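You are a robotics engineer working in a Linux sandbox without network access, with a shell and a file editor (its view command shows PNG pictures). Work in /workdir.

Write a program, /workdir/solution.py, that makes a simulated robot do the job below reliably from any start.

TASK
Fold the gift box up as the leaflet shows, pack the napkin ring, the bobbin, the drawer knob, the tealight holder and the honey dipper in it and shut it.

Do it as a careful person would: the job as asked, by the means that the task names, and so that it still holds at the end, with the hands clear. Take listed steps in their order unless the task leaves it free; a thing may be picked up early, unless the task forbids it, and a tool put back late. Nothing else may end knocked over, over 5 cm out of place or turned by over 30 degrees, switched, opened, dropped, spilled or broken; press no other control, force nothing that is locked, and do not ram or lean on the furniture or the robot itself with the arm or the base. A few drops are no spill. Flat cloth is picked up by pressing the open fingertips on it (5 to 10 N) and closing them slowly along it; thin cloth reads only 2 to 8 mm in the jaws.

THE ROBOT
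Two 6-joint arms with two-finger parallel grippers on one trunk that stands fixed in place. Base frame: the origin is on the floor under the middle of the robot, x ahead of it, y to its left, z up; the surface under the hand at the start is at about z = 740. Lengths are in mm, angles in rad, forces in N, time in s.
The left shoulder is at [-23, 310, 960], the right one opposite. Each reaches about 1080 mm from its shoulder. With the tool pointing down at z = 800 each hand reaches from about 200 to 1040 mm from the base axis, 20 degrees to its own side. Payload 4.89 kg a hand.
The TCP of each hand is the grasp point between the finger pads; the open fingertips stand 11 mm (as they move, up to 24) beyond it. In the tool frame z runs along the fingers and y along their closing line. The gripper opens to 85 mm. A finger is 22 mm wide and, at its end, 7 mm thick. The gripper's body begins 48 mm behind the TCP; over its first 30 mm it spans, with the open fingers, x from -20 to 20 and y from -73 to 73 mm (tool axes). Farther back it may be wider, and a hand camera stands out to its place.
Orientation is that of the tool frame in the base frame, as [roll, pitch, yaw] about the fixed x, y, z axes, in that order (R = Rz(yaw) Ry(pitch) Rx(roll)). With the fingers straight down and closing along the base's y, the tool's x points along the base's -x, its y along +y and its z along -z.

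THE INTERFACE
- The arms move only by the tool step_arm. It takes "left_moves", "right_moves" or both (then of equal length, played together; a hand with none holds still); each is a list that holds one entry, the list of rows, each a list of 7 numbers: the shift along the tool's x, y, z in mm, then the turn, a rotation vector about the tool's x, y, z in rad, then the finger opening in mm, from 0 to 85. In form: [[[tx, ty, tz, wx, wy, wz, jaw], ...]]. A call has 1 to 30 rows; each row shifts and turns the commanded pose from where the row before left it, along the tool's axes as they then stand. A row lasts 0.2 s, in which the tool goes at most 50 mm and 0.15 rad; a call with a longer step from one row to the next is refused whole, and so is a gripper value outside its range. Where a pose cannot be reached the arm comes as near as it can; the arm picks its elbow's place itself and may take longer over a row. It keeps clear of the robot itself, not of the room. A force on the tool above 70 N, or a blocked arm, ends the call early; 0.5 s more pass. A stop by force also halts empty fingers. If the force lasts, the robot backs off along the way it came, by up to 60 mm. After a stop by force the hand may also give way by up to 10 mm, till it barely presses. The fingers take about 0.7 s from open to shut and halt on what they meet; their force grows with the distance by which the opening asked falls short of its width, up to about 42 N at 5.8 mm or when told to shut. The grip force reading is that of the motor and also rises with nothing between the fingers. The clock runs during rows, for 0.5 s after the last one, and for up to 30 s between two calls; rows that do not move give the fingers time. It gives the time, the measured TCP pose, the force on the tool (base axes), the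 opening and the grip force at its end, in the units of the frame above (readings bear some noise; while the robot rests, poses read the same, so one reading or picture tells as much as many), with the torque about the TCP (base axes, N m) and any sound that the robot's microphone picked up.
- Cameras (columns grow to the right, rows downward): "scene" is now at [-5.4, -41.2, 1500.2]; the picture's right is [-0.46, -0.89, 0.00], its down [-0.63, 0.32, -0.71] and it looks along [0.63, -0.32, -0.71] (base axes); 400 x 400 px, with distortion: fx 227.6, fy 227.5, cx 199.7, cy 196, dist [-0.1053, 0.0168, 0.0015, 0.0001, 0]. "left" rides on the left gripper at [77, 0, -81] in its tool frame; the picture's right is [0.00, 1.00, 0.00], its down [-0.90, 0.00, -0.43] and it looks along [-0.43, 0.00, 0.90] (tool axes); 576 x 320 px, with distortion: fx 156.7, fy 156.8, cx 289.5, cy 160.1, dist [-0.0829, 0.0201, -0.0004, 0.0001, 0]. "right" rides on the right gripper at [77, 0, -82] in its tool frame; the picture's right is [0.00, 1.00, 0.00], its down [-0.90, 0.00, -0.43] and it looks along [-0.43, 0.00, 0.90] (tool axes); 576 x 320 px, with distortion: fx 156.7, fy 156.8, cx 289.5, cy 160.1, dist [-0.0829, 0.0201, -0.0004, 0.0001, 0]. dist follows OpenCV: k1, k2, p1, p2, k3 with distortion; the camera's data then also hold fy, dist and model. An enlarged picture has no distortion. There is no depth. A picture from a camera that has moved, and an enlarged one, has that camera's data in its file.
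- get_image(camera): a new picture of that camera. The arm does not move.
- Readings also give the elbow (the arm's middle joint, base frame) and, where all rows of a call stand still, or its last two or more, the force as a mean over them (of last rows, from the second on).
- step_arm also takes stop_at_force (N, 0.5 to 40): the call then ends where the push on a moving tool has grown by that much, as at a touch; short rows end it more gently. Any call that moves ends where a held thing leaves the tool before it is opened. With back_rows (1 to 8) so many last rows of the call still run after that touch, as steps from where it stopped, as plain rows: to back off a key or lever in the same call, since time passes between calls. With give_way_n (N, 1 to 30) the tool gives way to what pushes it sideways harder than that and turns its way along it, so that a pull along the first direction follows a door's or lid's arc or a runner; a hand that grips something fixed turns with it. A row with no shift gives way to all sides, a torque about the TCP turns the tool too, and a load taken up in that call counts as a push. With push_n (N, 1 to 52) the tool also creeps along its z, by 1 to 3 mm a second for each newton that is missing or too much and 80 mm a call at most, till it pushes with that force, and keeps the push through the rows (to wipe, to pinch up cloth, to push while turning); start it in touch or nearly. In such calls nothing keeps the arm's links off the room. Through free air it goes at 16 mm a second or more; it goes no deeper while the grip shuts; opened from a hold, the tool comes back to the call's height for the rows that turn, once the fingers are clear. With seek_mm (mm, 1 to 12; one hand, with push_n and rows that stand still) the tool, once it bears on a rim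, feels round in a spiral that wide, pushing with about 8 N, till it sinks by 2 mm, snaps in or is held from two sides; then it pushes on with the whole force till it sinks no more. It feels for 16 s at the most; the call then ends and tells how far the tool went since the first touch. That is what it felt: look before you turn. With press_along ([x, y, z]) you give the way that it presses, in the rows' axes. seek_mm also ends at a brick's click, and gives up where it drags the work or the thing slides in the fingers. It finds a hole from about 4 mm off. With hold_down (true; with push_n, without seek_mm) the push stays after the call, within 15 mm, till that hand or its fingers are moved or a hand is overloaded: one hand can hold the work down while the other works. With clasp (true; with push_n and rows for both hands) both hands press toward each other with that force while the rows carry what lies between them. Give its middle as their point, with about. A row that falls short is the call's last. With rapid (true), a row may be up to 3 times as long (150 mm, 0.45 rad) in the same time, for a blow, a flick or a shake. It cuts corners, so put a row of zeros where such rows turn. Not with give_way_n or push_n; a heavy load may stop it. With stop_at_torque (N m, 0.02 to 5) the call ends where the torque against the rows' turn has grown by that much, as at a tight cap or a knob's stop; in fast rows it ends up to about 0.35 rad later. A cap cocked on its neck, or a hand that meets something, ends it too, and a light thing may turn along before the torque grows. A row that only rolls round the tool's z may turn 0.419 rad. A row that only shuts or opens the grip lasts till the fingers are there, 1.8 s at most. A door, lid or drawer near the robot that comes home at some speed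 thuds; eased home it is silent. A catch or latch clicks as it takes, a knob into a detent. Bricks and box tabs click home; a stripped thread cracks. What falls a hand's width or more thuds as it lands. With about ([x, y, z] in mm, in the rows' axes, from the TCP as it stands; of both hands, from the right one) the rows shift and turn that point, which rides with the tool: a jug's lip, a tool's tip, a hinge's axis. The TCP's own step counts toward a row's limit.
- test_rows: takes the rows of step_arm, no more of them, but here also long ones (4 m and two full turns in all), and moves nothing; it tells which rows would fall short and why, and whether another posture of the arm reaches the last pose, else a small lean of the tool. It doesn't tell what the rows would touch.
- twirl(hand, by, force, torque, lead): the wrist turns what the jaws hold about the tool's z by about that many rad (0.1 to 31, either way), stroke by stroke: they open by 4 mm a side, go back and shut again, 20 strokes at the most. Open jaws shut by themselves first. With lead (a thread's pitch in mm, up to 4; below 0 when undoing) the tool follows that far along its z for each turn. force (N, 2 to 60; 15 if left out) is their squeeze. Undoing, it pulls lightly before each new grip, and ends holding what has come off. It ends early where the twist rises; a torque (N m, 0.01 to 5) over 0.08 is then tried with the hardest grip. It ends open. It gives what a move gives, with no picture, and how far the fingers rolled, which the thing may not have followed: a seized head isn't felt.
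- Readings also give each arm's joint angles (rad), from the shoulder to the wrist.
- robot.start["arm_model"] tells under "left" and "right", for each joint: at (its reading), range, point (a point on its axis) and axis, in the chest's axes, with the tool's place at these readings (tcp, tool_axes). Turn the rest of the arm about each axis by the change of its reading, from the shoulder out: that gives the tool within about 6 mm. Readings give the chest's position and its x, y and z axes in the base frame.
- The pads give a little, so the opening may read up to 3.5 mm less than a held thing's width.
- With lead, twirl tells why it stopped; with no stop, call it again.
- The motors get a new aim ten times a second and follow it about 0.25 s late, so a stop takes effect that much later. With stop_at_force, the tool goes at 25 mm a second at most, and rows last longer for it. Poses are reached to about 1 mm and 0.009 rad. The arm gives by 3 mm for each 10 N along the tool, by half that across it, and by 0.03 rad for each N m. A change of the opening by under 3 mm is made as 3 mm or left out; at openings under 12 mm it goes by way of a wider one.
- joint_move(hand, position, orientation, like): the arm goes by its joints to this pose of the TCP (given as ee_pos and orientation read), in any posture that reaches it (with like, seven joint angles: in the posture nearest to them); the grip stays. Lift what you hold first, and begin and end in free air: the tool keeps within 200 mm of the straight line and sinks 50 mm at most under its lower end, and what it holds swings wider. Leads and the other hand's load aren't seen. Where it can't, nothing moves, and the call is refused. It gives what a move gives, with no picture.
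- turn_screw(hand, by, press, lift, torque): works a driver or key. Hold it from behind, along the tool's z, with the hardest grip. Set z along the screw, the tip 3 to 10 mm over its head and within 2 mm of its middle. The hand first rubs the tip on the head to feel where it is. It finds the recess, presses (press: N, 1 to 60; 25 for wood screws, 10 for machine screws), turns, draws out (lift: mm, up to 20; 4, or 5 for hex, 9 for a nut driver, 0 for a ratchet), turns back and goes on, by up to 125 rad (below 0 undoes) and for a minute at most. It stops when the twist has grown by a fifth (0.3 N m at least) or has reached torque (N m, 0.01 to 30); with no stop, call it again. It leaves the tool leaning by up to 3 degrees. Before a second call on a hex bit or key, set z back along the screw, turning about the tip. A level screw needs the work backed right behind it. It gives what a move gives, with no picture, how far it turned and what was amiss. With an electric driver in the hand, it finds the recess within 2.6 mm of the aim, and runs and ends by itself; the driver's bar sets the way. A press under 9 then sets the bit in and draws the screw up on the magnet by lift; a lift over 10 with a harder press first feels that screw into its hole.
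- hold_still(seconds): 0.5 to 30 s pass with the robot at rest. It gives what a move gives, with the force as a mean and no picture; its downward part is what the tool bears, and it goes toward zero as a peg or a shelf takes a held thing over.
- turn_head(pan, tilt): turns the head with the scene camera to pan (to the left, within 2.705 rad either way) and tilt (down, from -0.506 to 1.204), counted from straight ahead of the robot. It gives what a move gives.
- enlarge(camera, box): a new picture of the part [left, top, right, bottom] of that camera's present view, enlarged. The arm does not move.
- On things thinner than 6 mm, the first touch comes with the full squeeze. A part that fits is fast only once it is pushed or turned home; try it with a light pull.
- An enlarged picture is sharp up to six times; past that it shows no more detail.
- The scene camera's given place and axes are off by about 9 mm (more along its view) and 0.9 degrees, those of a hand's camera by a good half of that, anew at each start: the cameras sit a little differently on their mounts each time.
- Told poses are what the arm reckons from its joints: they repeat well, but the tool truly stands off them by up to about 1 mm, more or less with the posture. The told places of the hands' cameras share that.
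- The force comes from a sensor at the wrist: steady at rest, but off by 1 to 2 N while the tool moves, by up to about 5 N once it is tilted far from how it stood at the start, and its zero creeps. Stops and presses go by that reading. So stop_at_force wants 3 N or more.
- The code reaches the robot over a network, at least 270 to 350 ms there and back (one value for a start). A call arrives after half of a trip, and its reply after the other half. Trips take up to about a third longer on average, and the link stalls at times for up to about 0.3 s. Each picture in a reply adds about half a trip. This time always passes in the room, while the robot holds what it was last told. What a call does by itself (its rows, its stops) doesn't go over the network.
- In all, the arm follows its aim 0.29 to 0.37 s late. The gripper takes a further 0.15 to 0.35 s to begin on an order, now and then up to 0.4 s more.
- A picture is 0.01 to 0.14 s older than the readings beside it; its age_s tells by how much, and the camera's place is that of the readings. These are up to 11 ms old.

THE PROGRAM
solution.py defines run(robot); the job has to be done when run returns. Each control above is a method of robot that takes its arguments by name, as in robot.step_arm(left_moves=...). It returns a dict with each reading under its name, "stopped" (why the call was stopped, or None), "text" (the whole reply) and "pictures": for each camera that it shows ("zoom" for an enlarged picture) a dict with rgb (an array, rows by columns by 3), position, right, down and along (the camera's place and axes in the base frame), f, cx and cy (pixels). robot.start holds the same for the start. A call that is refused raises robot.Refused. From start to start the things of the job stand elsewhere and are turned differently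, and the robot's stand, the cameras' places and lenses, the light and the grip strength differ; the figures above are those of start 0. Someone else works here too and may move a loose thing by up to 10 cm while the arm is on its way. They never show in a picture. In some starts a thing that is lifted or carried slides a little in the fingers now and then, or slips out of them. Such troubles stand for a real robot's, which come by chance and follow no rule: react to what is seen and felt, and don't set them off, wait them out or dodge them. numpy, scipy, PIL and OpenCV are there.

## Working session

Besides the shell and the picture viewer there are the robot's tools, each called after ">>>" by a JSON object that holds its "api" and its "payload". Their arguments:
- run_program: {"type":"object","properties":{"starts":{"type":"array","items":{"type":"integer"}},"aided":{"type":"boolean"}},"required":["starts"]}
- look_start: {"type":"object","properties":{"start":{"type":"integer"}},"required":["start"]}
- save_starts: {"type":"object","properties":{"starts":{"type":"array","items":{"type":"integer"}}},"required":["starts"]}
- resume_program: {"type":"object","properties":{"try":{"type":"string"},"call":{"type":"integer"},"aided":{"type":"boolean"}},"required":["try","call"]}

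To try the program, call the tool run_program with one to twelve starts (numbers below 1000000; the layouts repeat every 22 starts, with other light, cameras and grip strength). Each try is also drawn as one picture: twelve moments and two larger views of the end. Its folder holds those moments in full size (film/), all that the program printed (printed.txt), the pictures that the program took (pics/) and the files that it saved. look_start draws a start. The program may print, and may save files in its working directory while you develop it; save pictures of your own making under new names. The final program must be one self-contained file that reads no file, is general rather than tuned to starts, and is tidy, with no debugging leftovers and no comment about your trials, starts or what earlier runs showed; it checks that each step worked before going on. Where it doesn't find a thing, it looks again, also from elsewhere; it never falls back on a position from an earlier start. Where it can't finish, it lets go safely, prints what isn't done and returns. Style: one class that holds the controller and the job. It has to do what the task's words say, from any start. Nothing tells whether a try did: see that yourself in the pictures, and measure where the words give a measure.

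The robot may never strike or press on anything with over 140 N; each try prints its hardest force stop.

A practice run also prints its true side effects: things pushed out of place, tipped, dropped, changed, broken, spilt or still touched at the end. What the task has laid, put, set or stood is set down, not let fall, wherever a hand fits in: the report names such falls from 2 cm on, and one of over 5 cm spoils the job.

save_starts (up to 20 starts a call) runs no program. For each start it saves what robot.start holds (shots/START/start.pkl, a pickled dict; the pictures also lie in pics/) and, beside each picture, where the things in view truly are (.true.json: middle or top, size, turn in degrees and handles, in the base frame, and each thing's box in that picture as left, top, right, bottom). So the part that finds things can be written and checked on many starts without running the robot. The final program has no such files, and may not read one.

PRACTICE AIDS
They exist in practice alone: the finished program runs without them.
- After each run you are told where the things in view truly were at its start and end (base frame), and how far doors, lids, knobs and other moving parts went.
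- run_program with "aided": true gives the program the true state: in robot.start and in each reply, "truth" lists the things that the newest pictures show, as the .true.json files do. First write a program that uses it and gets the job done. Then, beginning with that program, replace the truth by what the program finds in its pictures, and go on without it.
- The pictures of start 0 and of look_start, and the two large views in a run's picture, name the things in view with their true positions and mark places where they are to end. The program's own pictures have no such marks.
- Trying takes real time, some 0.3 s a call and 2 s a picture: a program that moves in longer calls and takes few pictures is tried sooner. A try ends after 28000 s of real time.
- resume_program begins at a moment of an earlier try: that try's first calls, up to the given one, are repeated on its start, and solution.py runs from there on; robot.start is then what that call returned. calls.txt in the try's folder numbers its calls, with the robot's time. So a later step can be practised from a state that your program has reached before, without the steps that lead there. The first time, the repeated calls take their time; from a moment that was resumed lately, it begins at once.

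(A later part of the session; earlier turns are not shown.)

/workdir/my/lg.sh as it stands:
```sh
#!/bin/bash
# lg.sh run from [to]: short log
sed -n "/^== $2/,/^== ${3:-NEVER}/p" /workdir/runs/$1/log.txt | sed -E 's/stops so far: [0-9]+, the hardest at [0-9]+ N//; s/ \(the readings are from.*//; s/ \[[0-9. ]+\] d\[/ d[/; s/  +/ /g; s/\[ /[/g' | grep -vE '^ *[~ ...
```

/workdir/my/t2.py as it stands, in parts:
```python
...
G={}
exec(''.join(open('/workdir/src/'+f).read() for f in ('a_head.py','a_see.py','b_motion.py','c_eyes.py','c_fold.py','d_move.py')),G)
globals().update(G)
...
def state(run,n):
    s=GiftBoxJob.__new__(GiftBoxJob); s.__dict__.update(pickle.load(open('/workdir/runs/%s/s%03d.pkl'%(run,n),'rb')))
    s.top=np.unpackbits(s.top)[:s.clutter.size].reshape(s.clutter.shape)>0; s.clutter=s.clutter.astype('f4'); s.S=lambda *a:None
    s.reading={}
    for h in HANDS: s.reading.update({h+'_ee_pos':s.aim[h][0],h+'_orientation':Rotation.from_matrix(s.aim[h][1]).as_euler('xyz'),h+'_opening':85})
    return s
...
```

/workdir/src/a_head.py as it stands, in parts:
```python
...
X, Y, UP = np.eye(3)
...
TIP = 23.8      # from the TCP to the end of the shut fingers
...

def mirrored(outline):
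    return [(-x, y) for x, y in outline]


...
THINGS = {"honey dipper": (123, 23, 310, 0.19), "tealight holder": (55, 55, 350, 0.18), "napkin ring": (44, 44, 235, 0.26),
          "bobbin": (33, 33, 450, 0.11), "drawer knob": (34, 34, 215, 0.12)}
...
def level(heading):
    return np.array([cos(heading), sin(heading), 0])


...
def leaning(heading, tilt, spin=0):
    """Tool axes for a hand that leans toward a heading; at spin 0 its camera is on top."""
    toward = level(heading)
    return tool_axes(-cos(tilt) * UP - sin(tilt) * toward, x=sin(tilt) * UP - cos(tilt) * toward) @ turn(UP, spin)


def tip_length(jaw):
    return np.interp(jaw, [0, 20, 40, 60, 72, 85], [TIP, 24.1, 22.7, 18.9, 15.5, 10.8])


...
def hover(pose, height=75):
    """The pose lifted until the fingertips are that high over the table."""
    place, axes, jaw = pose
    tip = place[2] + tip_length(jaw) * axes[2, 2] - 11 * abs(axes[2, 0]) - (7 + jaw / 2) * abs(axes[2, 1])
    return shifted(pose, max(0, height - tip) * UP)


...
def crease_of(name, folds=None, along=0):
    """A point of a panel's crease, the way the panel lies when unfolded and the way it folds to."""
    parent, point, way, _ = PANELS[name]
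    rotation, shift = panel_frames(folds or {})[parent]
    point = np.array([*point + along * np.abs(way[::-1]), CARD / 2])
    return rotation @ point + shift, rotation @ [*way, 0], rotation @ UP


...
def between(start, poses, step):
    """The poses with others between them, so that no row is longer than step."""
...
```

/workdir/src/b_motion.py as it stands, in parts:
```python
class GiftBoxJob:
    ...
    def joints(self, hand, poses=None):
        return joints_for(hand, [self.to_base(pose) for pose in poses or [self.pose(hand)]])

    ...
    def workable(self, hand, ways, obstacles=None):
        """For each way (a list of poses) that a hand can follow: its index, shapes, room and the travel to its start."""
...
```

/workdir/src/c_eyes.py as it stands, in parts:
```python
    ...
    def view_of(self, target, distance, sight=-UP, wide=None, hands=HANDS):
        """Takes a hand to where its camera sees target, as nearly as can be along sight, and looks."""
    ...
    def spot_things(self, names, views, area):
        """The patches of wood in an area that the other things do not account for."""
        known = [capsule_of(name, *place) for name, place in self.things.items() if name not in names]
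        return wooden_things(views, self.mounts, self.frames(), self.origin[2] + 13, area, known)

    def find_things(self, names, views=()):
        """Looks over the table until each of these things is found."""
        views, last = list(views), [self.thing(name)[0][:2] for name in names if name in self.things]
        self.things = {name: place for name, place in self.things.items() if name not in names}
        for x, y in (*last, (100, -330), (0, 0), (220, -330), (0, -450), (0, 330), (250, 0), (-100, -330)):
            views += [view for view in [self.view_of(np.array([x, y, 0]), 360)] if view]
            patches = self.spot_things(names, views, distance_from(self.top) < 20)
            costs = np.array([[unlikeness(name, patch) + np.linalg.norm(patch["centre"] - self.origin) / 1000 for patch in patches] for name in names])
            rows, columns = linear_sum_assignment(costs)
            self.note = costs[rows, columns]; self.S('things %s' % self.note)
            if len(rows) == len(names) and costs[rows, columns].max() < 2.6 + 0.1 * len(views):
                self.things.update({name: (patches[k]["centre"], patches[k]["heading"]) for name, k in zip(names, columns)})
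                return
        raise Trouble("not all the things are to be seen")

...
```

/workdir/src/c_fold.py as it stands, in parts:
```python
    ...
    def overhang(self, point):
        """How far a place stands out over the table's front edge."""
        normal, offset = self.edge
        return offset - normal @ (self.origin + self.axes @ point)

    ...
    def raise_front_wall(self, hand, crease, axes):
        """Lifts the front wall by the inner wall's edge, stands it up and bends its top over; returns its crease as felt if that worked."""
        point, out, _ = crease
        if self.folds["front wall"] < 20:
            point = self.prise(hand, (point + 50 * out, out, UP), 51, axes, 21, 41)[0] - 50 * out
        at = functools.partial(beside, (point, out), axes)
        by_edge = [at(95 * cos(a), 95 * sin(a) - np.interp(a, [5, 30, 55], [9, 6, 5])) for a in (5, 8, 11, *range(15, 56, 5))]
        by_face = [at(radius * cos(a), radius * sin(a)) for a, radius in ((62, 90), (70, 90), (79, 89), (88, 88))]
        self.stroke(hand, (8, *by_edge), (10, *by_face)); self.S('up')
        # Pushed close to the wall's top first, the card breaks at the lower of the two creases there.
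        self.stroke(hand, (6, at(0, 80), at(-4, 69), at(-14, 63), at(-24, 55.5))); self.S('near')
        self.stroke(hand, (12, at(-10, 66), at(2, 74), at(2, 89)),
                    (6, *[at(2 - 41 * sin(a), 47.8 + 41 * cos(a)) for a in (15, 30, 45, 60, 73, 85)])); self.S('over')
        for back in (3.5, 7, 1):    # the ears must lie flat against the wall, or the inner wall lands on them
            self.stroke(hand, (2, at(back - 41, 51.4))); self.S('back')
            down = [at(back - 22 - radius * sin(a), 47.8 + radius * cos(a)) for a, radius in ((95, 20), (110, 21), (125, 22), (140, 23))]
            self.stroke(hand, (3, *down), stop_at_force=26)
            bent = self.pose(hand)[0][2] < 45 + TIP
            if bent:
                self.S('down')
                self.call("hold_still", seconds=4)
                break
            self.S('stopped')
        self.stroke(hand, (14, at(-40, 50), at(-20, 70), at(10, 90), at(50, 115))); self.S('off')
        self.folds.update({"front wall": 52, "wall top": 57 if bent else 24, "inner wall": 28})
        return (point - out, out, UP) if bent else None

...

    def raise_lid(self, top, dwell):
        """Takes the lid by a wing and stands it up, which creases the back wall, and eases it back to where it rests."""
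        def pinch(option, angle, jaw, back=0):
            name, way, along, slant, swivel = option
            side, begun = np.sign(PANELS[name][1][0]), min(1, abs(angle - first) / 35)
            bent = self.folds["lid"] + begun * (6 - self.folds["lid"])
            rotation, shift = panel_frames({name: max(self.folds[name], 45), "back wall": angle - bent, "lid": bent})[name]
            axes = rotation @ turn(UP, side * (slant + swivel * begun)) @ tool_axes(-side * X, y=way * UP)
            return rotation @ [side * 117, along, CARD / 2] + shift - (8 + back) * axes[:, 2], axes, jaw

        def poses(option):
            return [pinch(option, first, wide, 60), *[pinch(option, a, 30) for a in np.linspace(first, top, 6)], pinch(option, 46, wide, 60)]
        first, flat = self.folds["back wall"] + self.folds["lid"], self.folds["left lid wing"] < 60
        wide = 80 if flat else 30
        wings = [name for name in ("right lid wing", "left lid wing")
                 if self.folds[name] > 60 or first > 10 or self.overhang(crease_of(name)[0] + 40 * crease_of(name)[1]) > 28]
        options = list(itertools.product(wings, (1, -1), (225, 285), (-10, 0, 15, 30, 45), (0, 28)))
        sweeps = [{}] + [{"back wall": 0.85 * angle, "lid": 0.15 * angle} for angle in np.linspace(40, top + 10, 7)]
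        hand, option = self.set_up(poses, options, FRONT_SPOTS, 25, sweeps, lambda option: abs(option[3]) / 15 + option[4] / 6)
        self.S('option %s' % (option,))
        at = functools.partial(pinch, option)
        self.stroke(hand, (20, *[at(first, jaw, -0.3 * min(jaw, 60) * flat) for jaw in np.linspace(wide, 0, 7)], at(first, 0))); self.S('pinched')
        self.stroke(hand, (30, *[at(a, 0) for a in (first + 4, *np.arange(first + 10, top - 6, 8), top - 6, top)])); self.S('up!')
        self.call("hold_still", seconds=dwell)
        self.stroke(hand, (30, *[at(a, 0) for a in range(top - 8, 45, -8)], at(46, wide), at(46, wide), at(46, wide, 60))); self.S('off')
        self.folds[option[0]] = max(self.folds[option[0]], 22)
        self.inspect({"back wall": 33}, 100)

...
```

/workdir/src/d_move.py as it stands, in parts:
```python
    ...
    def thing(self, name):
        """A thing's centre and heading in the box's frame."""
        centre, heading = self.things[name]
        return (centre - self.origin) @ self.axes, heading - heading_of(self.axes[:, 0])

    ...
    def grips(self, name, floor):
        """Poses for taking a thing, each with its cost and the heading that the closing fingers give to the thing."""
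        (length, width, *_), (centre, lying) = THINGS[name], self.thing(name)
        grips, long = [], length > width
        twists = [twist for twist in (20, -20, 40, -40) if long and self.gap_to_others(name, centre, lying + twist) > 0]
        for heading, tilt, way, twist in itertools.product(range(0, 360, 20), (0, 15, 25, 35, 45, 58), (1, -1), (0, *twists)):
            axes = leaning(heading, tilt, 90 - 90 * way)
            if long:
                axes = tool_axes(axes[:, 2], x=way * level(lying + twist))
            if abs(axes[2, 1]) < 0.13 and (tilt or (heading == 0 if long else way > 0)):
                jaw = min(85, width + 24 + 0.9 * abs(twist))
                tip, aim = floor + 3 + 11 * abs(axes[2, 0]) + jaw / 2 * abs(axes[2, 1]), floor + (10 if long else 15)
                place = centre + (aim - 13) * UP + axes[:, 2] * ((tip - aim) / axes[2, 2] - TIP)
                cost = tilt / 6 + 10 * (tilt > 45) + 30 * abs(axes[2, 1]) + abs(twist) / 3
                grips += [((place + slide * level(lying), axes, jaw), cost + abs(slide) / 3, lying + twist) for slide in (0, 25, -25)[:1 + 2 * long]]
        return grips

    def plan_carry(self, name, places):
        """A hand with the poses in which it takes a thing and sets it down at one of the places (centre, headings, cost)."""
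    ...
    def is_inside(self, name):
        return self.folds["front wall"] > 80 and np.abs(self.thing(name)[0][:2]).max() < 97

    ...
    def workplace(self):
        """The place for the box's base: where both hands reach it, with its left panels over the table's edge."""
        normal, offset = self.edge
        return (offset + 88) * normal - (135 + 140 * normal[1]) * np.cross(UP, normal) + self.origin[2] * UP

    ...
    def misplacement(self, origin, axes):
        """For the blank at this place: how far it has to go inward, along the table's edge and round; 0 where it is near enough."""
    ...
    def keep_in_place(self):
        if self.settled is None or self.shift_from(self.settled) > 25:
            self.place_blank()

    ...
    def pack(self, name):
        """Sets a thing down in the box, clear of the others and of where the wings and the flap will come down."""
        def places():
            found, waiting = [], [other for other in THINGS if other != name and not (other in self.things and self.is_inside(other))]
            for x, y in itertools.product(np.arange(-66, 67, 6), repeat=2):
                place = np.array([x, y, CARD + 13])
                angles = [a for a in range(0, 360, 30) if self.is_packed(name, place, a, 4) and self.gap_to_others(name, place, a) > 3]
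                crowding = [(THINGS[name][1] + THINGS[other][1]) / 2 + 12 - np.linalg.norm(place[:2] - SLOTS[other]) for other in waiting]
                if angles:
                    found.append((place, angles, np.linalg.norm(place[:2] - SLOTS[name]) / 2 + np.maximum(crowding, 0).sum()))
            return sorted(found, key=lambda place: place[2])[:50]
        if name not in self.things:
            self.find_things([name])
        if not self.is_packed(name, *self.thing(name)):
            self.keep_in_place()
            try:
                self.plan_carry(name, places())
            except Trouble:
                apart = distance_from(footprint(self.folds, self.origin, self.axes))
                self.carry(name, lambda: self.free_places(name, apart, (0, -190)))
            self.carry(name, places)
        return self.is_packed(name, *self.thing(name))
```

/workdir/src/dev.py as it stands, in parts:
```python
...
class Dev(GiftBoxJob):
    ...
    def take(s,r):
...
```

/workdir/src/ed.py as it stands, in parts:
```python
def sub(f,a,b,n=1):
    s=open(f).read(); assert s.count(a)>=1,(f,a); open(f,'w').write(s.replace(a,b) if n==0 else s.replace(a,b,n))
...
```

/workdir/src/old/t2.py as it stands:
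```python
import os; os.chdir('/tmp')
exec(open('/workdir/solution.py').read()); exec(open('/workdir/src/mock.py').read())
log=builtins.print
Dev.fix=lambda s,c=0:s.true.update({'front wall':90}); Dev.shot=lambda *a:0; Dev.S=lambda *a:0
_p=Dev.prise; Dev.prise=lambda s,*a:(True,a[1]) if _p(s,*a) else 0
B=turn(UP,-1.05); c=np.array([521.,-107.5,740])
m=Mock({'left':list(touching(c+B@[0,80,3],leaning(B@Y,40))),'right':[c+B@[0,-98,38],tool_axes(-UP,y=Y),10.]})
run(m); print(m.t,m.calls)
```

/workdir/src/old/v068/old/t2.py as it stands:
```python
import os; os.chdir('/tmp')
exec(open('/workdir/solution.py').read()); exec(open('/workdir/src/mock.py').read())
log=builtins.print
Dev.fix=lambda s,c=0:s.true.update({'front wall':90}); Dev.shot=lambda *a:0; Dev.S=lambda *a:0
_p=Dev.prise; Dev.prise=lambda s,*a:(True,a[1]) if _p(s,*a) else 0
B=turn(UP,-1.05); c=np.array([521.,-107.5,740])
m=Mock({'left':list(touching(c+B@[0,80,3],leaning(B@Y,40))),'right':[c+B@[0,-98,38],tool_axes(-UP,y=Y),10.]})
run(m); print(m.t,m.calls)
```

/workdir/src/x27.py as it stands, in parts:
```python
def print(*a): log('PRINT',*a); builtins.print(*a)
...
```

```bash
cd /workdir/my; X='TRAVELOFF|ADRIFT|^held|^floor' W=220 ./lg.sh 086_start51 "tealight holder" | head -30; grep -n "napkin" ../runs/086_start51/log.txt | cut -c1-230 | head -20; echo;  X='TRAVELOFF|ADRIFT|^held|^floor' W=220 ./lg.sh 086_start45 "drawer knob" | head -30; head -20 ../runs/086_start45/log.txt | cut -c1-200
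```

```text
== tealight holder #256 t=693 cpu=32
refind tealight holder 1.8 [0.666840305711997] #258 697.5 L [191.8 -364. 102.6] F [0 1 -1] j79 d[1.1 0.1] 0.3 
lifted #261 704.6 L [192.2 -364.3 112.8] F [0 0 -2] j54 d[1.1 0.1] 0.3 
down #265 714.3 L [-38.8 17.5 34.1] F [-1 0 -2] j54 d[1.3 0.2] 0.1 BW=33
 fit [268] ok [(173, 184)] d[0.1 -0.7] 0.1 | LBE 91(85)
set tealight holder [-1.8 -2.6 -3. ] #268 720.6 L [50.6 -13.9 153.4] F [0 0 -1] j85 d[0.1 -0.7] 0.1 
== napkin ring #268 t=721 cpu=33
refind napkin ring 0.8 [1.3457992336156197] #270 725.2 L [303.8 -348.6 104.6] F [-1 0 -3] j68 d[-0.1 -0.7] 0.2 
 ! 732.0 stopped in row 6 (left hand): the held thing left the tool; the commanded pose is now the measured one
lifted #275 734.5 L [303.4 -349.5 109.6] F [-1 0 -2] j0 d[-0.1 -0.7] 0.2 
things [1.] #277 737.2 L [338.2 -197.5 225.4] F [-1 0 -2] j85 d[-0.1 -0.7] 0.2 
 found ('napkin', array([-0.2, -0.5]))
PRINT Trying again: no hand can take the napkin ring to its place.
 fit [280] ok [(353, 356)] d[0.7 0.1] -0.2 lid 2(3)+-3.2 BW 34(33)+-2.6 | LBE 91(85)
== napkin ring #280 t=743 cpu=36
PRINT Trying again: no hand can take the napkin ring to its place.
 fit [283] ok [(354, 355)] d[0.8 0.3] -0.2 lid 2(3)+-3.2 BW 34(33)+-2.6 | LBE 91(85)
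moves [('drag', array([-8.3, -8.3, 0. ]))] #283 747.3 d[0.8 0.3] -0.2 
 fit [285, 286] ok [(143, 144), (200, 202)] d[-1.3 0.5] 0.1 | LBE 91(85)
 fit [292] ok [(368, 374)] d[0.7 0.6] -0.2 lid 2(3)+-3.3 BW 33(33)+-2.7 | LBE 91(85)
moves [] #292 762.2 d[0.7 0.6] -0.2 
== napkin ring #292 t=762 cpu=37
PRINT Trying again: no hand can take the napkin ring to its place.
 fit [295] ok [(360, 362)] d[0.4 0.1] -0.2 lid 2(3)+-3.1 BW 33(33)+-2.6 | LBE 91(85)
== napkin ring #295 t=767 cpu=38
PRINT Trying again: no hand can take the napkin ring to its place.
 fit [298] ok [(355, 358)] d[0.7 0.3] -0.2 lid 1(3)+-3.1 BW 34(33)+-2.6 | LBE 91(85)
moves [] #298 771.5 d[0.7 0.3] -0.2 
== napkin ring #298 t=772 cpu=39
PRINT Trying again: no hand can take the napkin ring to its place.
4:   found ('honey ', array([0. , 0.6])) ('tealig', array([0.4, 0.4])) ('napkin', array([0.1, 0.4])) ('bobbin', array([-1.7, -0.2])) ('drawer', array([1.9, 0.9]))
195:== napkin ring  #268 t=721 cpu=33
196:refind napkin ring 0.8 [1.3457992336156197] #270 725.2 L [ 303.8 -348.6  104.6] F [-1  0 -3] j68 d[-0.1 -0.7] 0.2 
200:   found ('napkin', array([-0.2, -0.5]))
201:PRINT Trying again: no hand can take the napkin ring to its place.
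203:== napkin ring  #280 t=743 cpu=36
204:PRINT Trying again: no hand can take the napkin ring to its place.
211:== napkin ring  #292 t=762 cpu=37
212:PRINT Trying again: no hand can take the napkin ring to its place.
214:== napkin ring  #295 t=767 cpu=38
215:PRINT Trying again: no hand can take the napkin ring to its place.
218:== napkin ring  #298 t=772 cpu=39
219:PRINT Trying again: no hand can take the napkin ring to its place.
221:== napkin ring  #301 t=776 cpu=40
222:PRINT Trying again: no hand can take the napkin ring to its place.
224:== napkin ring  #304 t=781 cpu=40
225:PRINT Trying again: no hand can take the napkin ring to its place.
226:PRINT Not done: napkin ring; bobbin; drawer knob; shut

== drawer knob #336 t=893 cpu=33
PRINT Trying again: no hand can take the drawer knob to its place.
 fit [339] ok [(318, 321)] d[-1.9 0.3] 0.0 BW 35(36)+-2.7 lid -1(-1)+-3.2 | LBE 89(84)
== drawer knob #339 t=899 cpu=34
PRINT Trying again: no hand can take the drawer knob to its place.
 fit [342] ok [(315, 318)] d[-1.9 0.4] 0.0 BW 35(36)+-2.7 lid -1(-1)+-3.2 | LBE 89(84)
moves [('drag', array([-8.5, -8.5, 0. ]))] #342 903.6 d[-1.9 0.4] 0.0 
 fit [344, 345] ok [(172, 175), (163, 168)] d[-1.9 -0.9] -0.0 | LBE 89(84)
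 fit [351] ok [(393, 403)] d[-2. 0.1] 0.1 BW 34(35)+-2.6 lid -1(-1)+-3.1 | LBE 89(84)
moves [] #351 919.1 d[-2. 0.1] 0.1 
== drawer knob #351 t=919 cpu=36
PRINT Trying again: no hand can take the drawer knob to its place.
 fit [354] ok [(329, 332)] d[-1.9 0.8] 0.0 BW 34(35)+-2.6 lid -1(-1)+-3.2 | LBE 89(84)
== drawer knob #354 t=924 cpu=37
PRINT Trying again: no hand can take the drawer knob to its place.
 fit [357] ok [(320, 322)] d[-1.9 0.3] 0.0 BW 34(35)+-2.7 lid -1(-1)+-3.2 | LBE 89(84)
moves [] #357 929.3 d[-1.9 0.3] 0.0 
== drawer knob #357 t=929 cpu=37
PRINT Trying again: no hand can take the drawer knob to its place.
 fit [360] ok [(319, 323)] d[-2.1 0.4] -0.0 BW 34(35)+-2.6 lid -1(-1)+-3.2 | LBE 89(84)
== drawer knob #360 t=934 cpu=38
PRINT Trying again: no hand can take the drawer knob to its place.
 fit [363] ok [(329, 332)] d[-1.7 0.5] 0.0 BW 34(35)+-2.7 lid -1(-1)+-3.2 | LBE 89(84)
== drawer knob #363 t=939 cpu=39
PRINT Trying again: no hand can take the drawer knob to its place.
PRINT Not done: drawer knob; shut
== end #365 t=945 cpu=40
final #366 945.0 d[-1.6 0.3] 0.0 BW=35 LBE=84 RBE=84 LW=97 LS=89 RW=97 RS=89 flap=66 FW=89 RFE=90 WT=88 IW=91 LFE=90
== survey  #0 t=0 cpu=0
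   fit [5, 7, 9, 11, 13, 15, 16] ok [(437, 506), (301, 321), (392, 427), (419, 435), (282, 290), (400, 425), (205, 257)] [0.2 0.1 0. ] d[-1.   1.2] -0.1 |
things [1.1 0.9 1.1 1.6 3.1] #22 40.5 L [   2.8 -274.4  257.8] F [ 1 -1  0] j85 d[-1.1  1.3] 0.0 
   found ('honey ', array([-0.6,  5.7])) ('tealig', array([0., 1.])) ('napkin', array([3.2, 0.3])) ('bobbin', array([-0.1,  0.9])) ('drawer', array([-1000. ,   781.5]))
== right side  #22 t=40 cpu=6
moves [('swing', (360, -12.0)), ('swing', (286, -12.0)), ('drag', array([111.7,  21.9,   0. ])), ('swing', (286, -20.754016845175812))] #22 40.5 L [   2.8 -274.4  257.8] F [ 1 -1  0] j85 d[-1.1  1.3] 
refind tealight holder 2.2 [0.43304764941012686] #24 44.7 L [-180.1 -243.8  100.7] F [-1  0  0] j79 d[-1.1  1.3] 0.0 
lifted   #27 52.1 L [-179.9 -243.6  111.1] F [-1  0  0] j54 d[-1.1  1.3] 0.0 
down     #31 61.4 L [-254.5 -316.4   29.6] F [0 0 0] j54 d[-1.1  1.3] 0.1 
set tealight holder [-2.9 -0.6 -0. ] #33 65.4 L [-254.5 -316.2  103.8] F [0 0 0] j85 d[-1.1  1.3] 0.1 
refind bobbin 2.0 [0.3155520840861293] #35 68.3 L [-367.9 -171.1  105.9] F [ 1 -1  0] j57 d[-1.1  1.3] 0.1 
lifted   #38 75.8 L [-367.5 -170.5  109.7] F [ 1 -1  0] j32 d[-1.1  1.3] 0.1 
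down     #42 85.4 L [-438.5 -292.4   28.3] F [1 0 1] j32 d[-1.2  1.4] 0.2 
set bobbin [ 1.4  2.1 -0. ] #44 90.0 L [-438.6 -292.6  108.9] F [ 1 -1  0] j85 d[-1.2  1.4] 0.2 
refind napkin ring 2.2 [0.8010338884782009] #46 92.7 L [-148.2 -321.3  103.9] F [ 1 -1  0] j68 d[-1.1  1.3] 0.0 
lifted   #49 100.1 L [-148.6 -321.1  110.8] F [ 1 -1  0] j44 d[-1.1  1.3] 0.0 
down     #53 109.2 L [-173.9 -346.9   28.8] F [1 0 0] j44 d[-1.1  1.3] 0.1 
set napkin ring [-1.4  1.2 -0. ] #55 113.0 L [-174.  -346.5  106.6] F [ 1 -1  0] j85 d[-1.1  1.3] 0.1 
   fit [57, 58] ok [(148, 160), (10, 14)] [1.5 1.3 0.1] d[-1.8  1.8] -0.1 |
   fit [63] ok [(445, 470)] [1.6 1.5 0.1] d[-1.8  1.7] -0.0 |
```

```bash
cd /workdir/runs; for d in 079_* 086_*; do echo -n "$d: "; grep -o -E "^things \[[^]]*\]" $d/log.txt | tr '\n' ' '; echo; done; cat ../my/vv.py | head -40; sed -n '/== napkin ring  #268/,/PRINT/p' 086_start51/log.txt | cut -c1-200; sed -n 268,278p 086_start51/calls.txt | cut -c1-250
```

```text
079_start24: things [1.  0.6 0.7 0.7 1. ] 
079_start25: things [0.7 0.5 0.5 0.5 0.9] 
079_start27: things [0.5 0.7 0.7 0.7 0.9] 
079_start28: things [0.5 0.8 0.8 0.6 1.1] 
079_start29: things [0.5 0.6 0.9 0.9 0.8] 
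079_start31: things [0.8 1.1 1.  0.9 1.3] 
079_start33: things [0.6 0.8 0.8 0.8 0.7] 
079_start35: things [0.7 0.5 0.6 0.6 1. ] 
079_start36: things [0.7 1.  0.9 0.4 1. ] 
079_start37: things [1.1 0.6 0.9 0.8 1.1] 
086_start38: things [0.3 1.  0.5 0.7 0.8] 
086_start39: things [0.7 0.7 0.6 0.6 0.7] 
086_start40: things [0.6 0.7 0.8 0.7 0.9] 
086_start41: things [0.6 0.8 1.  0.8 1.1] 
086_start42: things [0.8 0.6 0.8 0.7 1. ] 
086_start43: things [0.6 0.8 1.1 1.  0.8] 
086_start44: things [0.7 0.8 1.  0.8 0.8] 
086_start45: things [1.1 0.9 1.1 1.6 3.1] 
086_start46: things [0.8 0.5 0.9 0.5 0.9] 
086_start51: things [0.4 0.6 0.8 0.8 0.7] things [1.] 
086_start55: things [0.6 0.8 0.7 0.7 0.8] 
086_start57: things [0.6 0.5 0.8 0.6 1. ] 
import sys,pickle,numpy as np,cv2
G={}
exec(''.join(open('/workdir/src/'+f).read() for f in ('a_head.py','a_see.py','b_motion.py','c_eyes.py')),G)
globals().update(G)
def load(run,n):
    d=pickle.load(open('/workdir/runs/%s/v%03d.pkl'%(run,n),'rb')); v=d['view']
    v['rgb']=v['rgb'].astype('f4'); h,w=v['rgb'].shape[:2]; v['clear']=np.unpackbits(v['clear'])[:h*w].reshape(h,w)
    return d,v
def job(d,true=False):
    s=GiftBoxJob.__new__(GiftBoxJob)
    for k in ('origin','axes','folds','mounts','things'): setattr(s,k,d[k].copy())
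    s.S=lambda *a:None
    if true:
        s.folds.update(d['true'])
        if true>1: s.origin=np.r_[d['tp'][0][:2],s.origin[2]]; s.axes=turn(UP,d['tp'][1])
    return s
def draw(v,s,lines=True,reach=6,mask=True):
    im=v['rgb'].copy()
    if mask: im[v['clear']==0]*=0.6
    im=np.ascontiguousarray(im.clip(0,255).astype('u1')[...,::-1]); m=s.mounts[v['camera']]; F=s.frames()
    if lines:
        k,n,e,c=match_outline(v,m,F,reach); pn,pt,_=rim_points(); px=project(v,m,placed(F,pn[k],pt[k]))
        for name in PANELS: cv2.polylines(im,[np.round(project(v,m,outline_of(name,F))).clip(-3000,3000).astype('i4')],True,(255,160,0),1)
        for a,b in zip(px,e): cv2.circle(im,tuple(np.round(b).astype(int)),1,(0,255,0) if np.linalg.norm(a-b)<1.5 else (0,0,255),-1)
    return im
def mont(ims,cols=2,out='/workdir/my/a.png',scale=1):
    h=max(i.shape[0] for i in ims); w=max(i.shape[1] for i in ims)
    ims=[cv2.copyMakeBorder(i,0,h-i.shape[0],0,w-i.shape[1],0) for i in ims]; ims+=[ims[0]*0]*(-len(ims)%cols)
    im=np.vstack([np.hstack(ims[i:i+cols]) for i in range(0,len(ims),cols)])
    cv2.imwrite(out,cv2.resize(im,None,fx=scale,fy=scale,interpolation=cv2.INTER_AREA))
if __name__=='__main__':
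    ims=[]; mode=sys.argv[1]; run=None
    for a in sys.argv[2:]:
        if '_' in a: run=a; continue
        d,v=load(run,int(a)); im=draw(v,job(d,mode.count('t')),'r' not in mode); cv2.putText(im,'%s %s'%(a,v['camera']),(4,14),0,.5,(0,255,255)); ims.append(im)
    mont(ims,2 if len(ims)<5 else 3,scale=1 if len(ims)<5 else .8)
== napkin ring  #268 t=721 cpu=33
refind napkin ring 0.8 [1.3457992336156197] #270 725.2 L [ 303.8 -348.6  104.6] F [-1  0 -3] j68 d[-0.1 -0.7] 0.2 
   ! 732.0 stopped in row 6 (left hand): the held thing left the tool; the commanded pose is now the measured one
lifted   #275 734.5 L [ 303.4 -349.5  109.6] F [-1  0 -2] j0 d[-0.1 -0.7] 0.2 
things [1.] #277 737.2 L [ 338.2 -197.5  225.4] F [-1  0 -2] j85 d[-0.1 -0.7] 0.2 
   found ('napkin', array([-0.2, -0.5]))
PRINT Trying again: no hand can take the napkin ring to its place.
268 720.9 s enlarge
269 725.2 s step_arm
270 725.6 s enlarge
271 727.1 s step_arm
272 729.5 s step_arm
273 732.0 s step_arm
274 733.2 s step_arm
275 734.5 s step_arm
276 737.2 s step_arm
277 737.5 s enlarge
278 740.3 s step_arm
```

```bash
cd /workdir/my; python3 vv.py r 086_start45 5 7 9 11 13 15 16 18 20 22 2>&1 | tail -3; ls ../runs/086_start45/v0[012]*.pkl | tr '\n' ' '
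```

```text
../runs/086_start45/v001.pkl ../runs/086_start45/v002.pkl ../runs/086_start45/v003.pkl ../runs/086_start45/v005.pkl ../runs/086_start45/v007.pkl ../runs/086_start45/v009.pkl ../runs/086_start45/v011.pkl ../runs/086_start45/v013.pkl ../runs/086_start45/v015.pkl ../runs/086_start45/v016.pkl ../runs/086_start45/v018.pkl ../runs/086_start45/v020.pkl ../runs/086_start45/v022.pkl ../runs/086_start45/v024.pkl 
```

View /workdir/my/a.png

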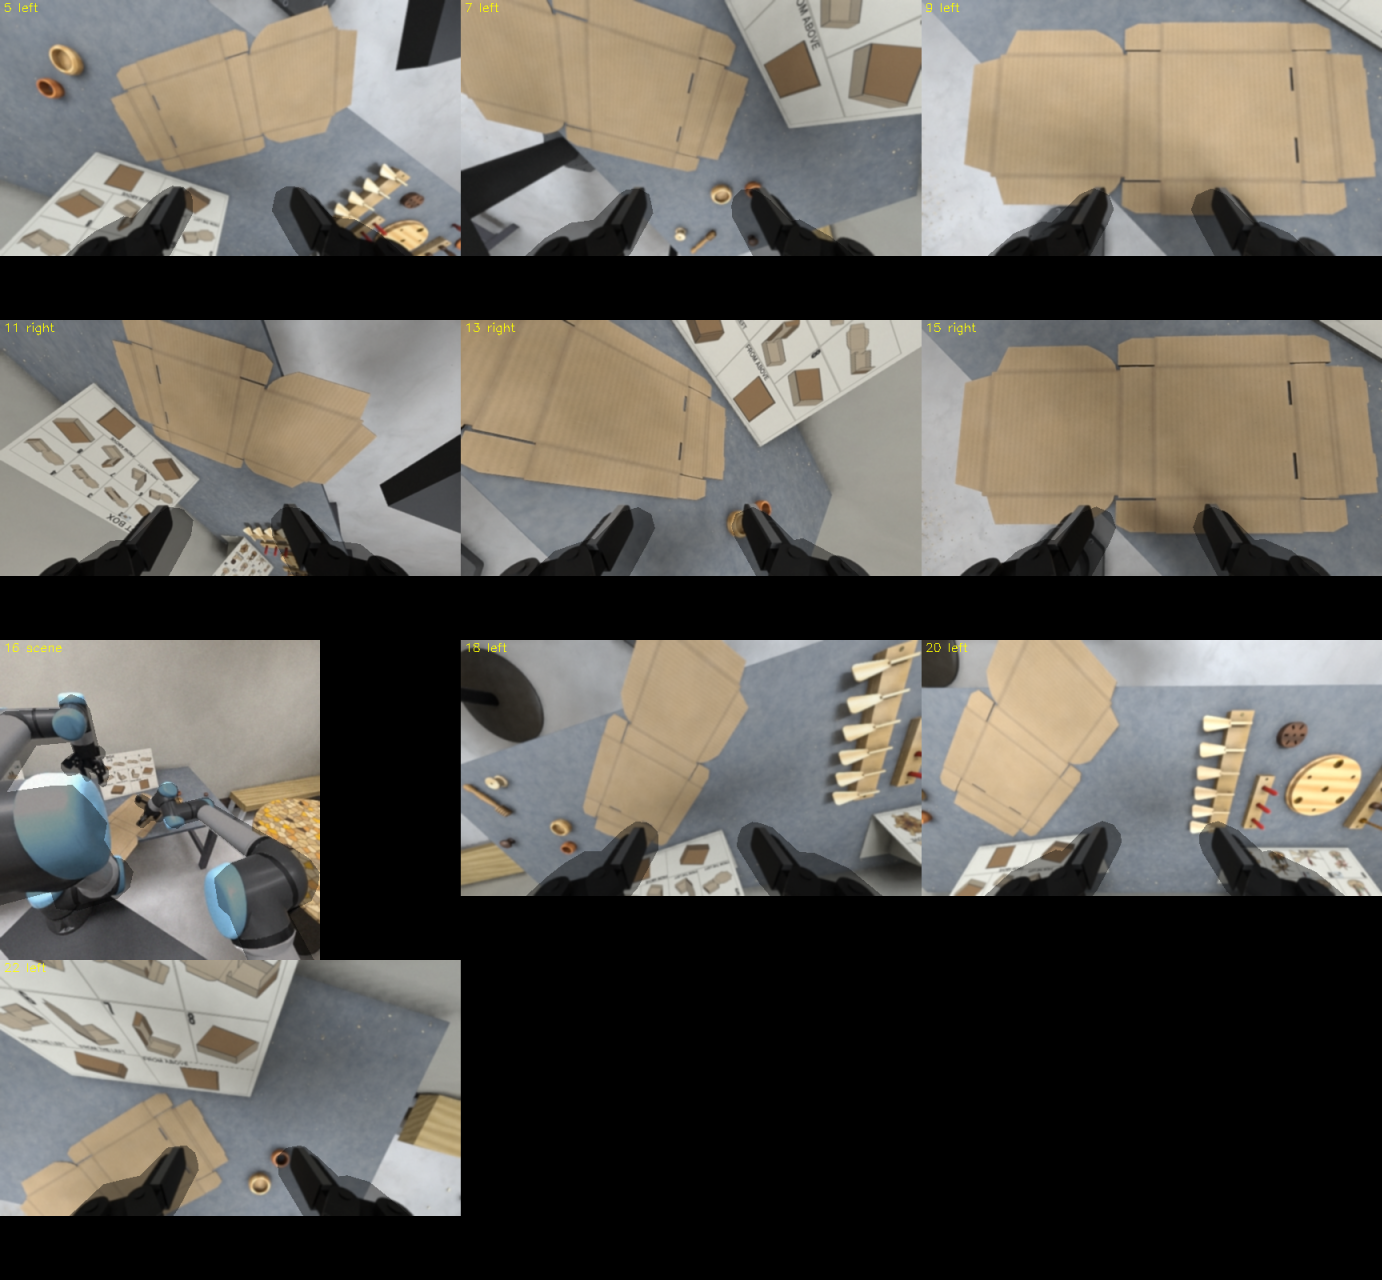

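```bash
cd /workdir/my; cat > t24.py <<'E'
from t2 import *
s=state('086_start51',268); s.whim=0; s.dice=np.random.default_rng(0); s.loads={}
name='napkin ring'
s.carry=lambda n,pl: globals().update(P=s.plan_carry(n,pl()))
s.pack(name)
hand,take,put,*_=P
print(hand,s.thing(name),take[0],take[1][:,2],take[1][:,1],'tilt',np.degrees(np.arccos(-take[1][2,2])),s.joints(hand,[take]))
# reach against tilt
for tilt in (35,45,58,65,72,78):
    best=0
    for r in range(950,1250,5):
        c=np.array([60,420,753])+r*level(-12); s.things[name]=(c,0); centre=s.thing(name)[0]
        ways=[]
        for heading in range(0,360,10):
            axes=leaning(heading,tilt,0); tip=3+11*abs(axes[2,0]); place=centre+2*UP+axes[:,2]*((tip-15)/axes[2,2]-TIP)
            ways.append([hover((place,axes,68),85),(place,axes,68)])
        if s.workable('left',ways): best=r
    print(tilt,best,(place-centre)@axes)
E
python3 t24.py; python3 vv.py r 086_start51 270 277
```

```text
left (array([ 309.7, -360.7,   13. ]), np.float64(-0.9368384561369822)) [ 303.4 -349.8   27.6] [ 0.4 -0.6 -0.7] [ 0.9  0.5 -0. ] tilt 44.999999999999986 [[ 0.   1.4  0.5  2.7  1.4 -0.2]]
35 1050 [  1.1  -0.  -18.5]
45 1070 [  1.4  -0.  -19.2]
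58 1080 [  1.7   0.  -19.8]
65 1035 [  1.8   0.  -19.8]
72 0 [  1.9  -0.  -19.4]
78 0 [  2.   -0.  -18.2]
```

View /workdir/my/a.png

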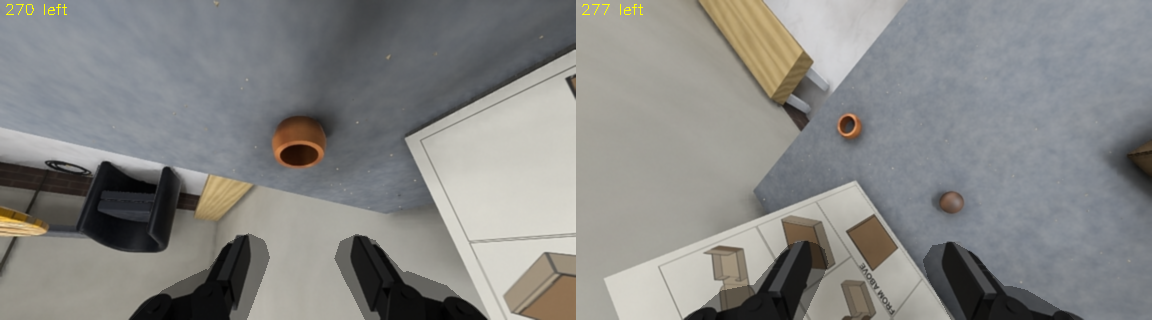

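```bash
cd /workdir/my; cat > t25.py <<'E'
from t2 import *
for r,n in (('086_start40',178),('086_start42',160),('086_start46',185),('086_start57',175)):
    s=state(r,n); c=crease_of('left lid wing'); print(r,s.overhang(c[0]+40*c[1]),s.misplacement(s.origin,s.axes),s.folds['left lid wing'],s.folds['back wall'],s.folds['lid'])
E
python3 t25.py;  X='TRAVELOFF|ADRIFT|^held|^floor' W=150 ./lg.sh 086_start46 "front wall" "back wall" | head -42; for r in 38 39 40 41 42 43 44 45 51 55 57; do X='TRAVELOFF|ADRIFT|fit |^ !|^held|^floor|^plan|^push|^rest' ./lg.sh 086_start$r "front wall" | sed -n '2,/^off /p' | head -8 | sed -E 's/#[0-9]+ [0-9.]+ .*d\[[^]]*\] [-0-9.]+//; s/(LS|RS|LFE|RFE)=[0-9]+//g; s/tab.*//; s/ +/ /g' | tr '\n' '|' ; echo; done
```

```text
086_start40 25.028720819523926 (np.float64(-13.974347876257072), np.float64(-0.0), np.float64(0.0)) 0.0 0.0 0.0
086_start42 22.607440813075925 (np.float64(-15.703714462586419), np.float64(-0.0), np.float64(0.0)) 0.0 0.0 0.0
086_start46 20.83978004556377 (np.float64(-13.036072163908118), np.float64(0.0), np.float64(0.0)) 0.0 0.0 0.0
086_start57 23.295088862585658 (np.float64(-10.592401160895308), np.float64(0.0), np.float64(0.0)) 0.0 0.0 0.0
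== front wall #134 t=351 cpu=16
plan right 0 spot [0. 75.] az 60 tilt 35 room 24 cpu 1.6
 fit [136, 137] ok [(188, 201), (98, 117)] d[-1.1 -0.5] -0.1 | LBE 92(86)
push #143 372.7 hold43 R [0.3 -212.4 23.7] F [1 -21 2] j0 d[0.4 0.6] -0.2 
t45 #144 374.8 hold42 R [0.2 -201.4 55. ] F [-2 -19 9] j0 d[0.5 1.1] -0.4 WT=15 IW=25
rest #145 376.7 hold42 R [0.4 -218.9 26.7] F [0 0 0] j0 d[0.8 1.2] -0.5 WT=1 IW=8
up #146 383.5 hold42 R [0.2 -116.9 114. ] F [-1 -2 0] j0 d[1. 1.1] -0.3 RS=82 FW=76 WT=9 LFE=87 IW=16 RFE=87
near #147 386.2 hold42 R [0.1 -91.7 84. ] F [-1 -5 7] j0 d[1. 1.4] -0.4 FW=93 WT=45 LFE=107 IW=21 RFE=107
over #148 390.7 hold42 R [0.1 -74.3 78.8] F [1 1 5] j0 d[1. 1.2] -0.4 RS=85 FW=90 WT=65 LFE=96 IW=22 RFE=96
back #149 391.8 hold42 R [-0.1 -75.3 78.3] F [0 1 5] j0 d[1. 1.1] -0.4 WT=67 LFE=95
down #150 394.3 hold41 R [0.2 -76.8 66.1] F [-3 7 19] j0 d[1.1 0.9] -0.5 RS=90 WT=98 LFE=90 IW=39 RFE=90 tab [39.5 14.1]
off #152 402.4 hold42 R [0.4 -164.2 140.3] F [0 0 0] j0 d[1.3 0.7] -0.5 FW=49 WT=56 IW=26 RFE=87
on #153 409.3 hold42 R [0.1 -95.4 75.4] F [1 0 3] j55 d[1.3 0.6] -0.6 FW=87 RFE=89
rolled #154 413.0 hold41 R [-0. -86.6 47.1] F [-2 2 3] j32 d[1.2 0.7] -0.6 FW=90 WT=97 IW=48 tab [34.5 8.4]
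nipped #156 418.2 hold41 R [0. -90.6 47.2] F [0 7 5] j26 d[1.4 0.3] -0.5 IW=63 tab [23.9 3.6]
rock -4 #157 420.6 hold41 R [0.3 -93.7 48.4] F [0 8 2] j20 d[1.7 0.1] -0.6 WT=96 tab [23.7 3.6]
rock -19 #158 422.3 hold42 R [-0. -90.5 50.2] F [1 9 6] j25 d[1.7 -0.1] -0.6 tab [23.5 3.6]
rock -4 #159 424.6 hold41 R [0.4 -94.7 50.9] F [1 8 7] j19 d[1.7 -0.1] -0.6 WT=92 IW=68 tab [22.7 3.6]
rock -19 #160 426.3 hold40 R [0.5 -91.1 52.8] F [0 6 10] j23 d[1.7 -0.1] -0.6 tab [22.6 3.5]
rock -4 #161 428.2 hold40 R [0.6 -95.1 51.7] F [-5 5 16] j18 d[1.7 -0.1] -0.6 WT=88 IW=75 tab [21. 3.5]
rock -19 #162 430.3 hold40 R [0.5 -91.3 52.9] F [0 7 19] j22 d[1.7 -0.1] -0.6 tab [20.9 3.5]
rock -4 #163 432.5 hold40 R [0.4 -95.2 51.4] F [-2 4 15] j18 d[1.7 -0.1] -0.6 tab [20.7 3.5]
rock -19 #164 434.6 hold40 R [0.6 -91.6 52.9] F [-1 7 19] j22 d[1.7 -0.1] -0.6 IW=77 tab [20.5 3.5]
 fit [168] ok [(416, 423)] d[-0.7 0.3] -0.1 FW 50(51)+-1.5 | LBE 92(86) LFE 75(87) IW 50(44) RFE 73(87)
 fit [168] ok [(416, 423)] d[-0.7 0.3] -0.1 FW 50(51)+-1.5 | LBE 92(86) LFE 75(87) IW 50(44) RFE 73(87)
NOT YET #168 447.9 L [44.4 0.3 218. ] F [0 0 0] j85 d[-0.7 0.3] -0.1 
== front wall #168 t=448 cpu=19
plan right 0 spot [0. 75.] az 20 tilt 25 room 24 cpu 1.2
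 fit [170, 171] ok [(289, 307), (321, 324)] d[-0.9 -0.8] -0.0 | LBE 92(86) LFE 75(87) IW 50(44) RFE 73(87)
on #174 465.9 hold43 R [-1.2 -95. 75.6] F [2 0 3] j56 d[0. -0.] -0.2 FW=88 LFE=90 RFE=90
rolled #175 469.6 hold42 R [-1.1 -87.7 47.4] F [1 -1 2] j32 d[0.3 0. ] -0.3 WT=86 IW=61 tab [32.9 9.2]
nipped #177 474.9 hold42 R [-1.1 -93.2 48.4] F [-1 3 5] j18 d[0.3 0.1] -0.2 FW=90 WT=70 IW=102 tab [13. 3.2]
rock -4 #178 477.2 hold41 R [-1. -97.4 48.6] F [0 1 0] j10 d[0.4 0. ] -0.2 IW=110 tab [6.3 2.9]
 ! 479.6 heard: click, click
rock -19 #179 479.6 hold41 R [-0.6 -94.4 48.2] F [-1 1 1] j16 d[0.7 -0.3] -0.3 WT=80 IW=101 tab [6.2 1.7]
open #180 483.0 hold42 R [-0.3 -98.7 44.9] F [0 1 0] j30 d[0.8 -0.5] -0.4 tab [7.4 1.9]
pressed #181 487.9 hold40 R [-0.2 -97.4 74.4] F [-4 0 21] j0 d[1. -0.5] -0.3 WT=89 IW=90 tab [7.5 0.8]
off #182 489.6 hold41 R [-0.3 -97.9 112.8] F [0 0 0] j0 d[1. -0.5] -0.3 tab [7.5 0.8]
 fit [185] ok [(358, 362)] d[-0.4 0.3] -0.0 FW 89(89)+-0.9 | LBE 92(86)
 fit [185] ok [(358, 362)] d[-0.4 0.3] -0.0 FW 89(89)+-0.9 | LBE 92(86)
== back wall #185 t=497 cpu=20
t45 WT=15 IW=26|up FW=76 WT=10 IW=18 |near FW=92 WT=50 IW=21 |over FW=88 WT=69 IW=23 |back |down WT=98 IW=53 |off FW=49 WT=56 IW=31|
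t45 WT=15 IW=25|up FW=76 WT=10 IW=17 |near FW=93 WT=44 IW=21 |over FW=90 WT=64 IW=22 |back WT=66|down FW=89 WT=98 IW=49 |off FW=49 WT=56 IW=29 |
t45 WT=15 IW=26|up FW=75 WT=11 IW=18 |near FW=93 WT=41 IW=22 |over FW=91 WT=60 IW=24 |back FW=89 WT=63 |down WT=98 IW=42 |off FW=50 WT=56 IW=28|
t45 IW=26 WT=15|up IW=19 WT=9 FW=76 |near IW=22 WT=49 FW=93 |over IW=25 WT=65 FW=89 |back WT=67|down IW=57 WT=98 |off IW=33 WT=56 FW=49 |
t45 WT=15 IW=26|up FW=76 WT=10 IW=18|near FW=93 WT=45 IW=22|over FW=91 WT=62 IW=24|back WT=65|down WT=98 IW=50 |off FW=50 WT=56 IW=29|
t45 WT=17 IW=26|up FW=75 WT=11 IW=18|near FW=93 WT=45 IW=21|over FW=90 WT=64 IW=23|back WT=66|down WT=98 IW=59 |off FW=49 WT=56 IW=33|
t45 WT=16 IW=23|up FW=76 WT=11 IW=16 |near FW=93 WT=49 IW=20 |over FW=88 WT=69 |back FW=87 WT=71 |down FW=89 WT=98 IW=57 |off FW=49 WT=56 IW=33|
t45 WT=16 IW=28|up FW=76 WT=11 IW=20 |near FW=92 WT=49 IW=23 |over FW=89 WT=64 IW=25 |back WT=66|down WT=98 IW=60 |off FW=49 WT=56 IW=33|
t45 WT=15 IW=26|up FW=76 WT=10 IW=18 |near FW=93 WT=45 IW=22 |over FW=89 WT=65 IW=24 |back WT=66|down WT=98 IW=45 |off FW=49 WT=56 IW=27|
t45 WT=16 IW=26|up FW=75 WT=12 IW=18 |near FW=92 WT=48 IW=22 |over FW=89 WT=65 |back WT=67 |down WT=98 IW=58 |off FW=49 WT=56 IW=33 |
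t45 WT=15 IW=26|up FW=76 WT=9 IW=18 |near FW=93 WT=45 IW=22 |over FW=89 WT=65 IW=25 |back FW=87 WT=67 |down WT=98 IW=48 |off FW=49 WT=56 IW=29 |
```

```bash
cd /workdir/src; python3 - <<'E'
from ed import *
between('d_move.py','''                tip, aim = floor + 3''','''                cost = tilt / 6''','''                # The thing's widest part, 11 high, lies equally far inside the pads' end and their lower side.
                depth = (8.5 - jaw / 2 * abs(axes[2, 1])) / (abs(axes[2, 0]) + abs(axes[2, 2]))
                place = centre + (floor - 2) * UP + axes @ [(11 - depth) * np.clip(3 * axes[2, 0], -1, 1), 0, depth - tip_length(width)]
''')
between('c_eyes.py','''        views, last = list(views)''','''            patches = self.spot_things(names''','''        views, targets = list(views), [self.things[name][0] for name in names if name in self.things]
        self.things = {name: place for name, place in self.things.items() if name not in names}
        normal, along = self.edge[0], np.cross(UP, self.edge[0])
        targets += [self.workplace() + inward * normal + aside * along for inward, aside in SEARCH]
        for count, target in enumerate(targets):
            views += [view for view in [self.view_of((target - self.origin) @ self.axes * [1, 1, 0], 360)] if view]
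''')
sub('c_eyes.py','costs[rows, columns].max() < 2.6 + 0.1 * len(views):','costs[rows, columns].max() < 2 + 0.22 * count:')
sub('c_eyes.py','''np.linalg.norm(patch["centre"] - self.origin) / 1000 for patch''','''np.linalg.norm(patch["centre"] - self.workplace()) / 900 for patch''')
sub('a_head.py','''

def mirrored(outline):''','''# Where to look for the things: from the workplace inward and along the table's edge.
SEARCH = ((100, -330), (0, 0), (220, -330), (0, -450), (0, 330), (250, 0), (-100, -330))


def mirrored(outline):''')
sub('d_move.py','''        if name not in self.things:
            self.find_things([name])
        if not self.is_packed''','''        if name not in self.things or self.whim and not self.is_inside(name):
            self.find_things([name])
        if not self.is_packed''')
sub('c_fold.py','(125, 22), (140, 23))]','(125, 22), (140, 23), (147, 25))]')
between('c_fold.py','''        wings = [name for name in ("right lid wing"''','''        options = list(itertools.product(wings''','')
sub('c_fold.py','itertools.product(wings, (1, -1)','itertools.product(self.free_wings(), (1, -1)')
sub('c_fold.py','''    def raise_lid(self, top, dwell):''','''    def free_wings(self):
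        """The lid's wings that the fingers can get around, since they are off the table or stand out over its edge."""
        return [name for name in ("right lid wing", "left lid wing") if self.folds[name] > 60 or self.folds["back wall"] + self.folds["lid"] > 10
                or self.overhang(crease_of(name)[0] + 40 * crease_of(name)[1]) > 28]

    def raise_lid(self, top, dwell):''')
sub('e_job.py','''            self.keep_in_place()
''','''            if name == "back wall" and not self.free_wings():
                self.settled = None
            self.keep_in_place()
''')
E
cd ../my; cat > t26.py <<'E'
from t2 import *
s=state('086_start51',268); s.whim=0; s.dice=np.random.default_rng(0); s.loads={}
for name in ('napkin ring','honey dipper'):
  seen=set()
  for (p,A,jaw),cost,h in s.grips(name,0):
    t=round(np.degrees(np.arccos(-A[2,2]))); k=(t,A[2,0]>0)
    if k in seen: continue
    seen.add(k); c=s.thing(name)[0]-2*UP; w=THINGS[name][1]
    print(name,t,jaw,'local',(c-p)@A,'low',round(p[2]+tip_length(w)*A[2,2]-11*abs(A[2,0])-(7+jaw/2)*abs(A[2,1]),1))
E
python3 t26.py
```

```text
napkin ring 0 68.0 local [ 0.   0.  13.4] low 2.5
napkin ring 15 68.0 local [-3.2  0.  15. ] low 2.3
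napkin ring 15 68.0 local [ 3.2  0.  15. ] low 2.3
napkin ring 25 68.0 local [-4.6  0.  15.5] low 2.5
napkin ring 25 68.0 local [ 4.6  0.  15.5] low 2.5
napkin ring 35 68.0 local [-4.9  0.  15.8] low 2.5
napkin ring 35 68.0 local [ 4.9  0.  15.8] low 2.5
napkin ring 45 68.0 local [-5.   0.  15.9] low 2.5
napkin ring 45 68.0 local [ 5.   0.  15.9] low 2.5
napkin ring 58 68.0 local [-4.8  0.  15.8] low 2.5
napkin ring 58 68.0 local [ 4.8  0.  15.8] low 2.5
honey dipper 0 47.0 local [ 0.   0.  15.4] low 2.5
honey dipper 15 47.0 local [ 3.2  0.  17. ] low 2.2
honey dipper 15 47.0 local [-3.2 -0.  17. ] low 2.2
honey dipper 25 47.0 local [ 4.7  0.  17.6] low 2.4
honey dipper 25 47.0 local [-4.7 -0.  17.6] low 2.4
honey dipper 35 47.0 local [ 5.1 -0.  18. ] low 2.4
honey dipper 35 47.0 local [-5.1  0.  18. ] low 2.4
honey dipper 45 47.0 local [ 5.2 -0.  18.1] low 2.4
honey dipper 45 47.0 local [-5.2  0.  18.1] low 2.4
honey dipper 58 47.0 local [ 5.3 -0.  18.1] low 2.3
honey dipper 58 47.0 local [-5.3  0.  18.1] low 2.3
```

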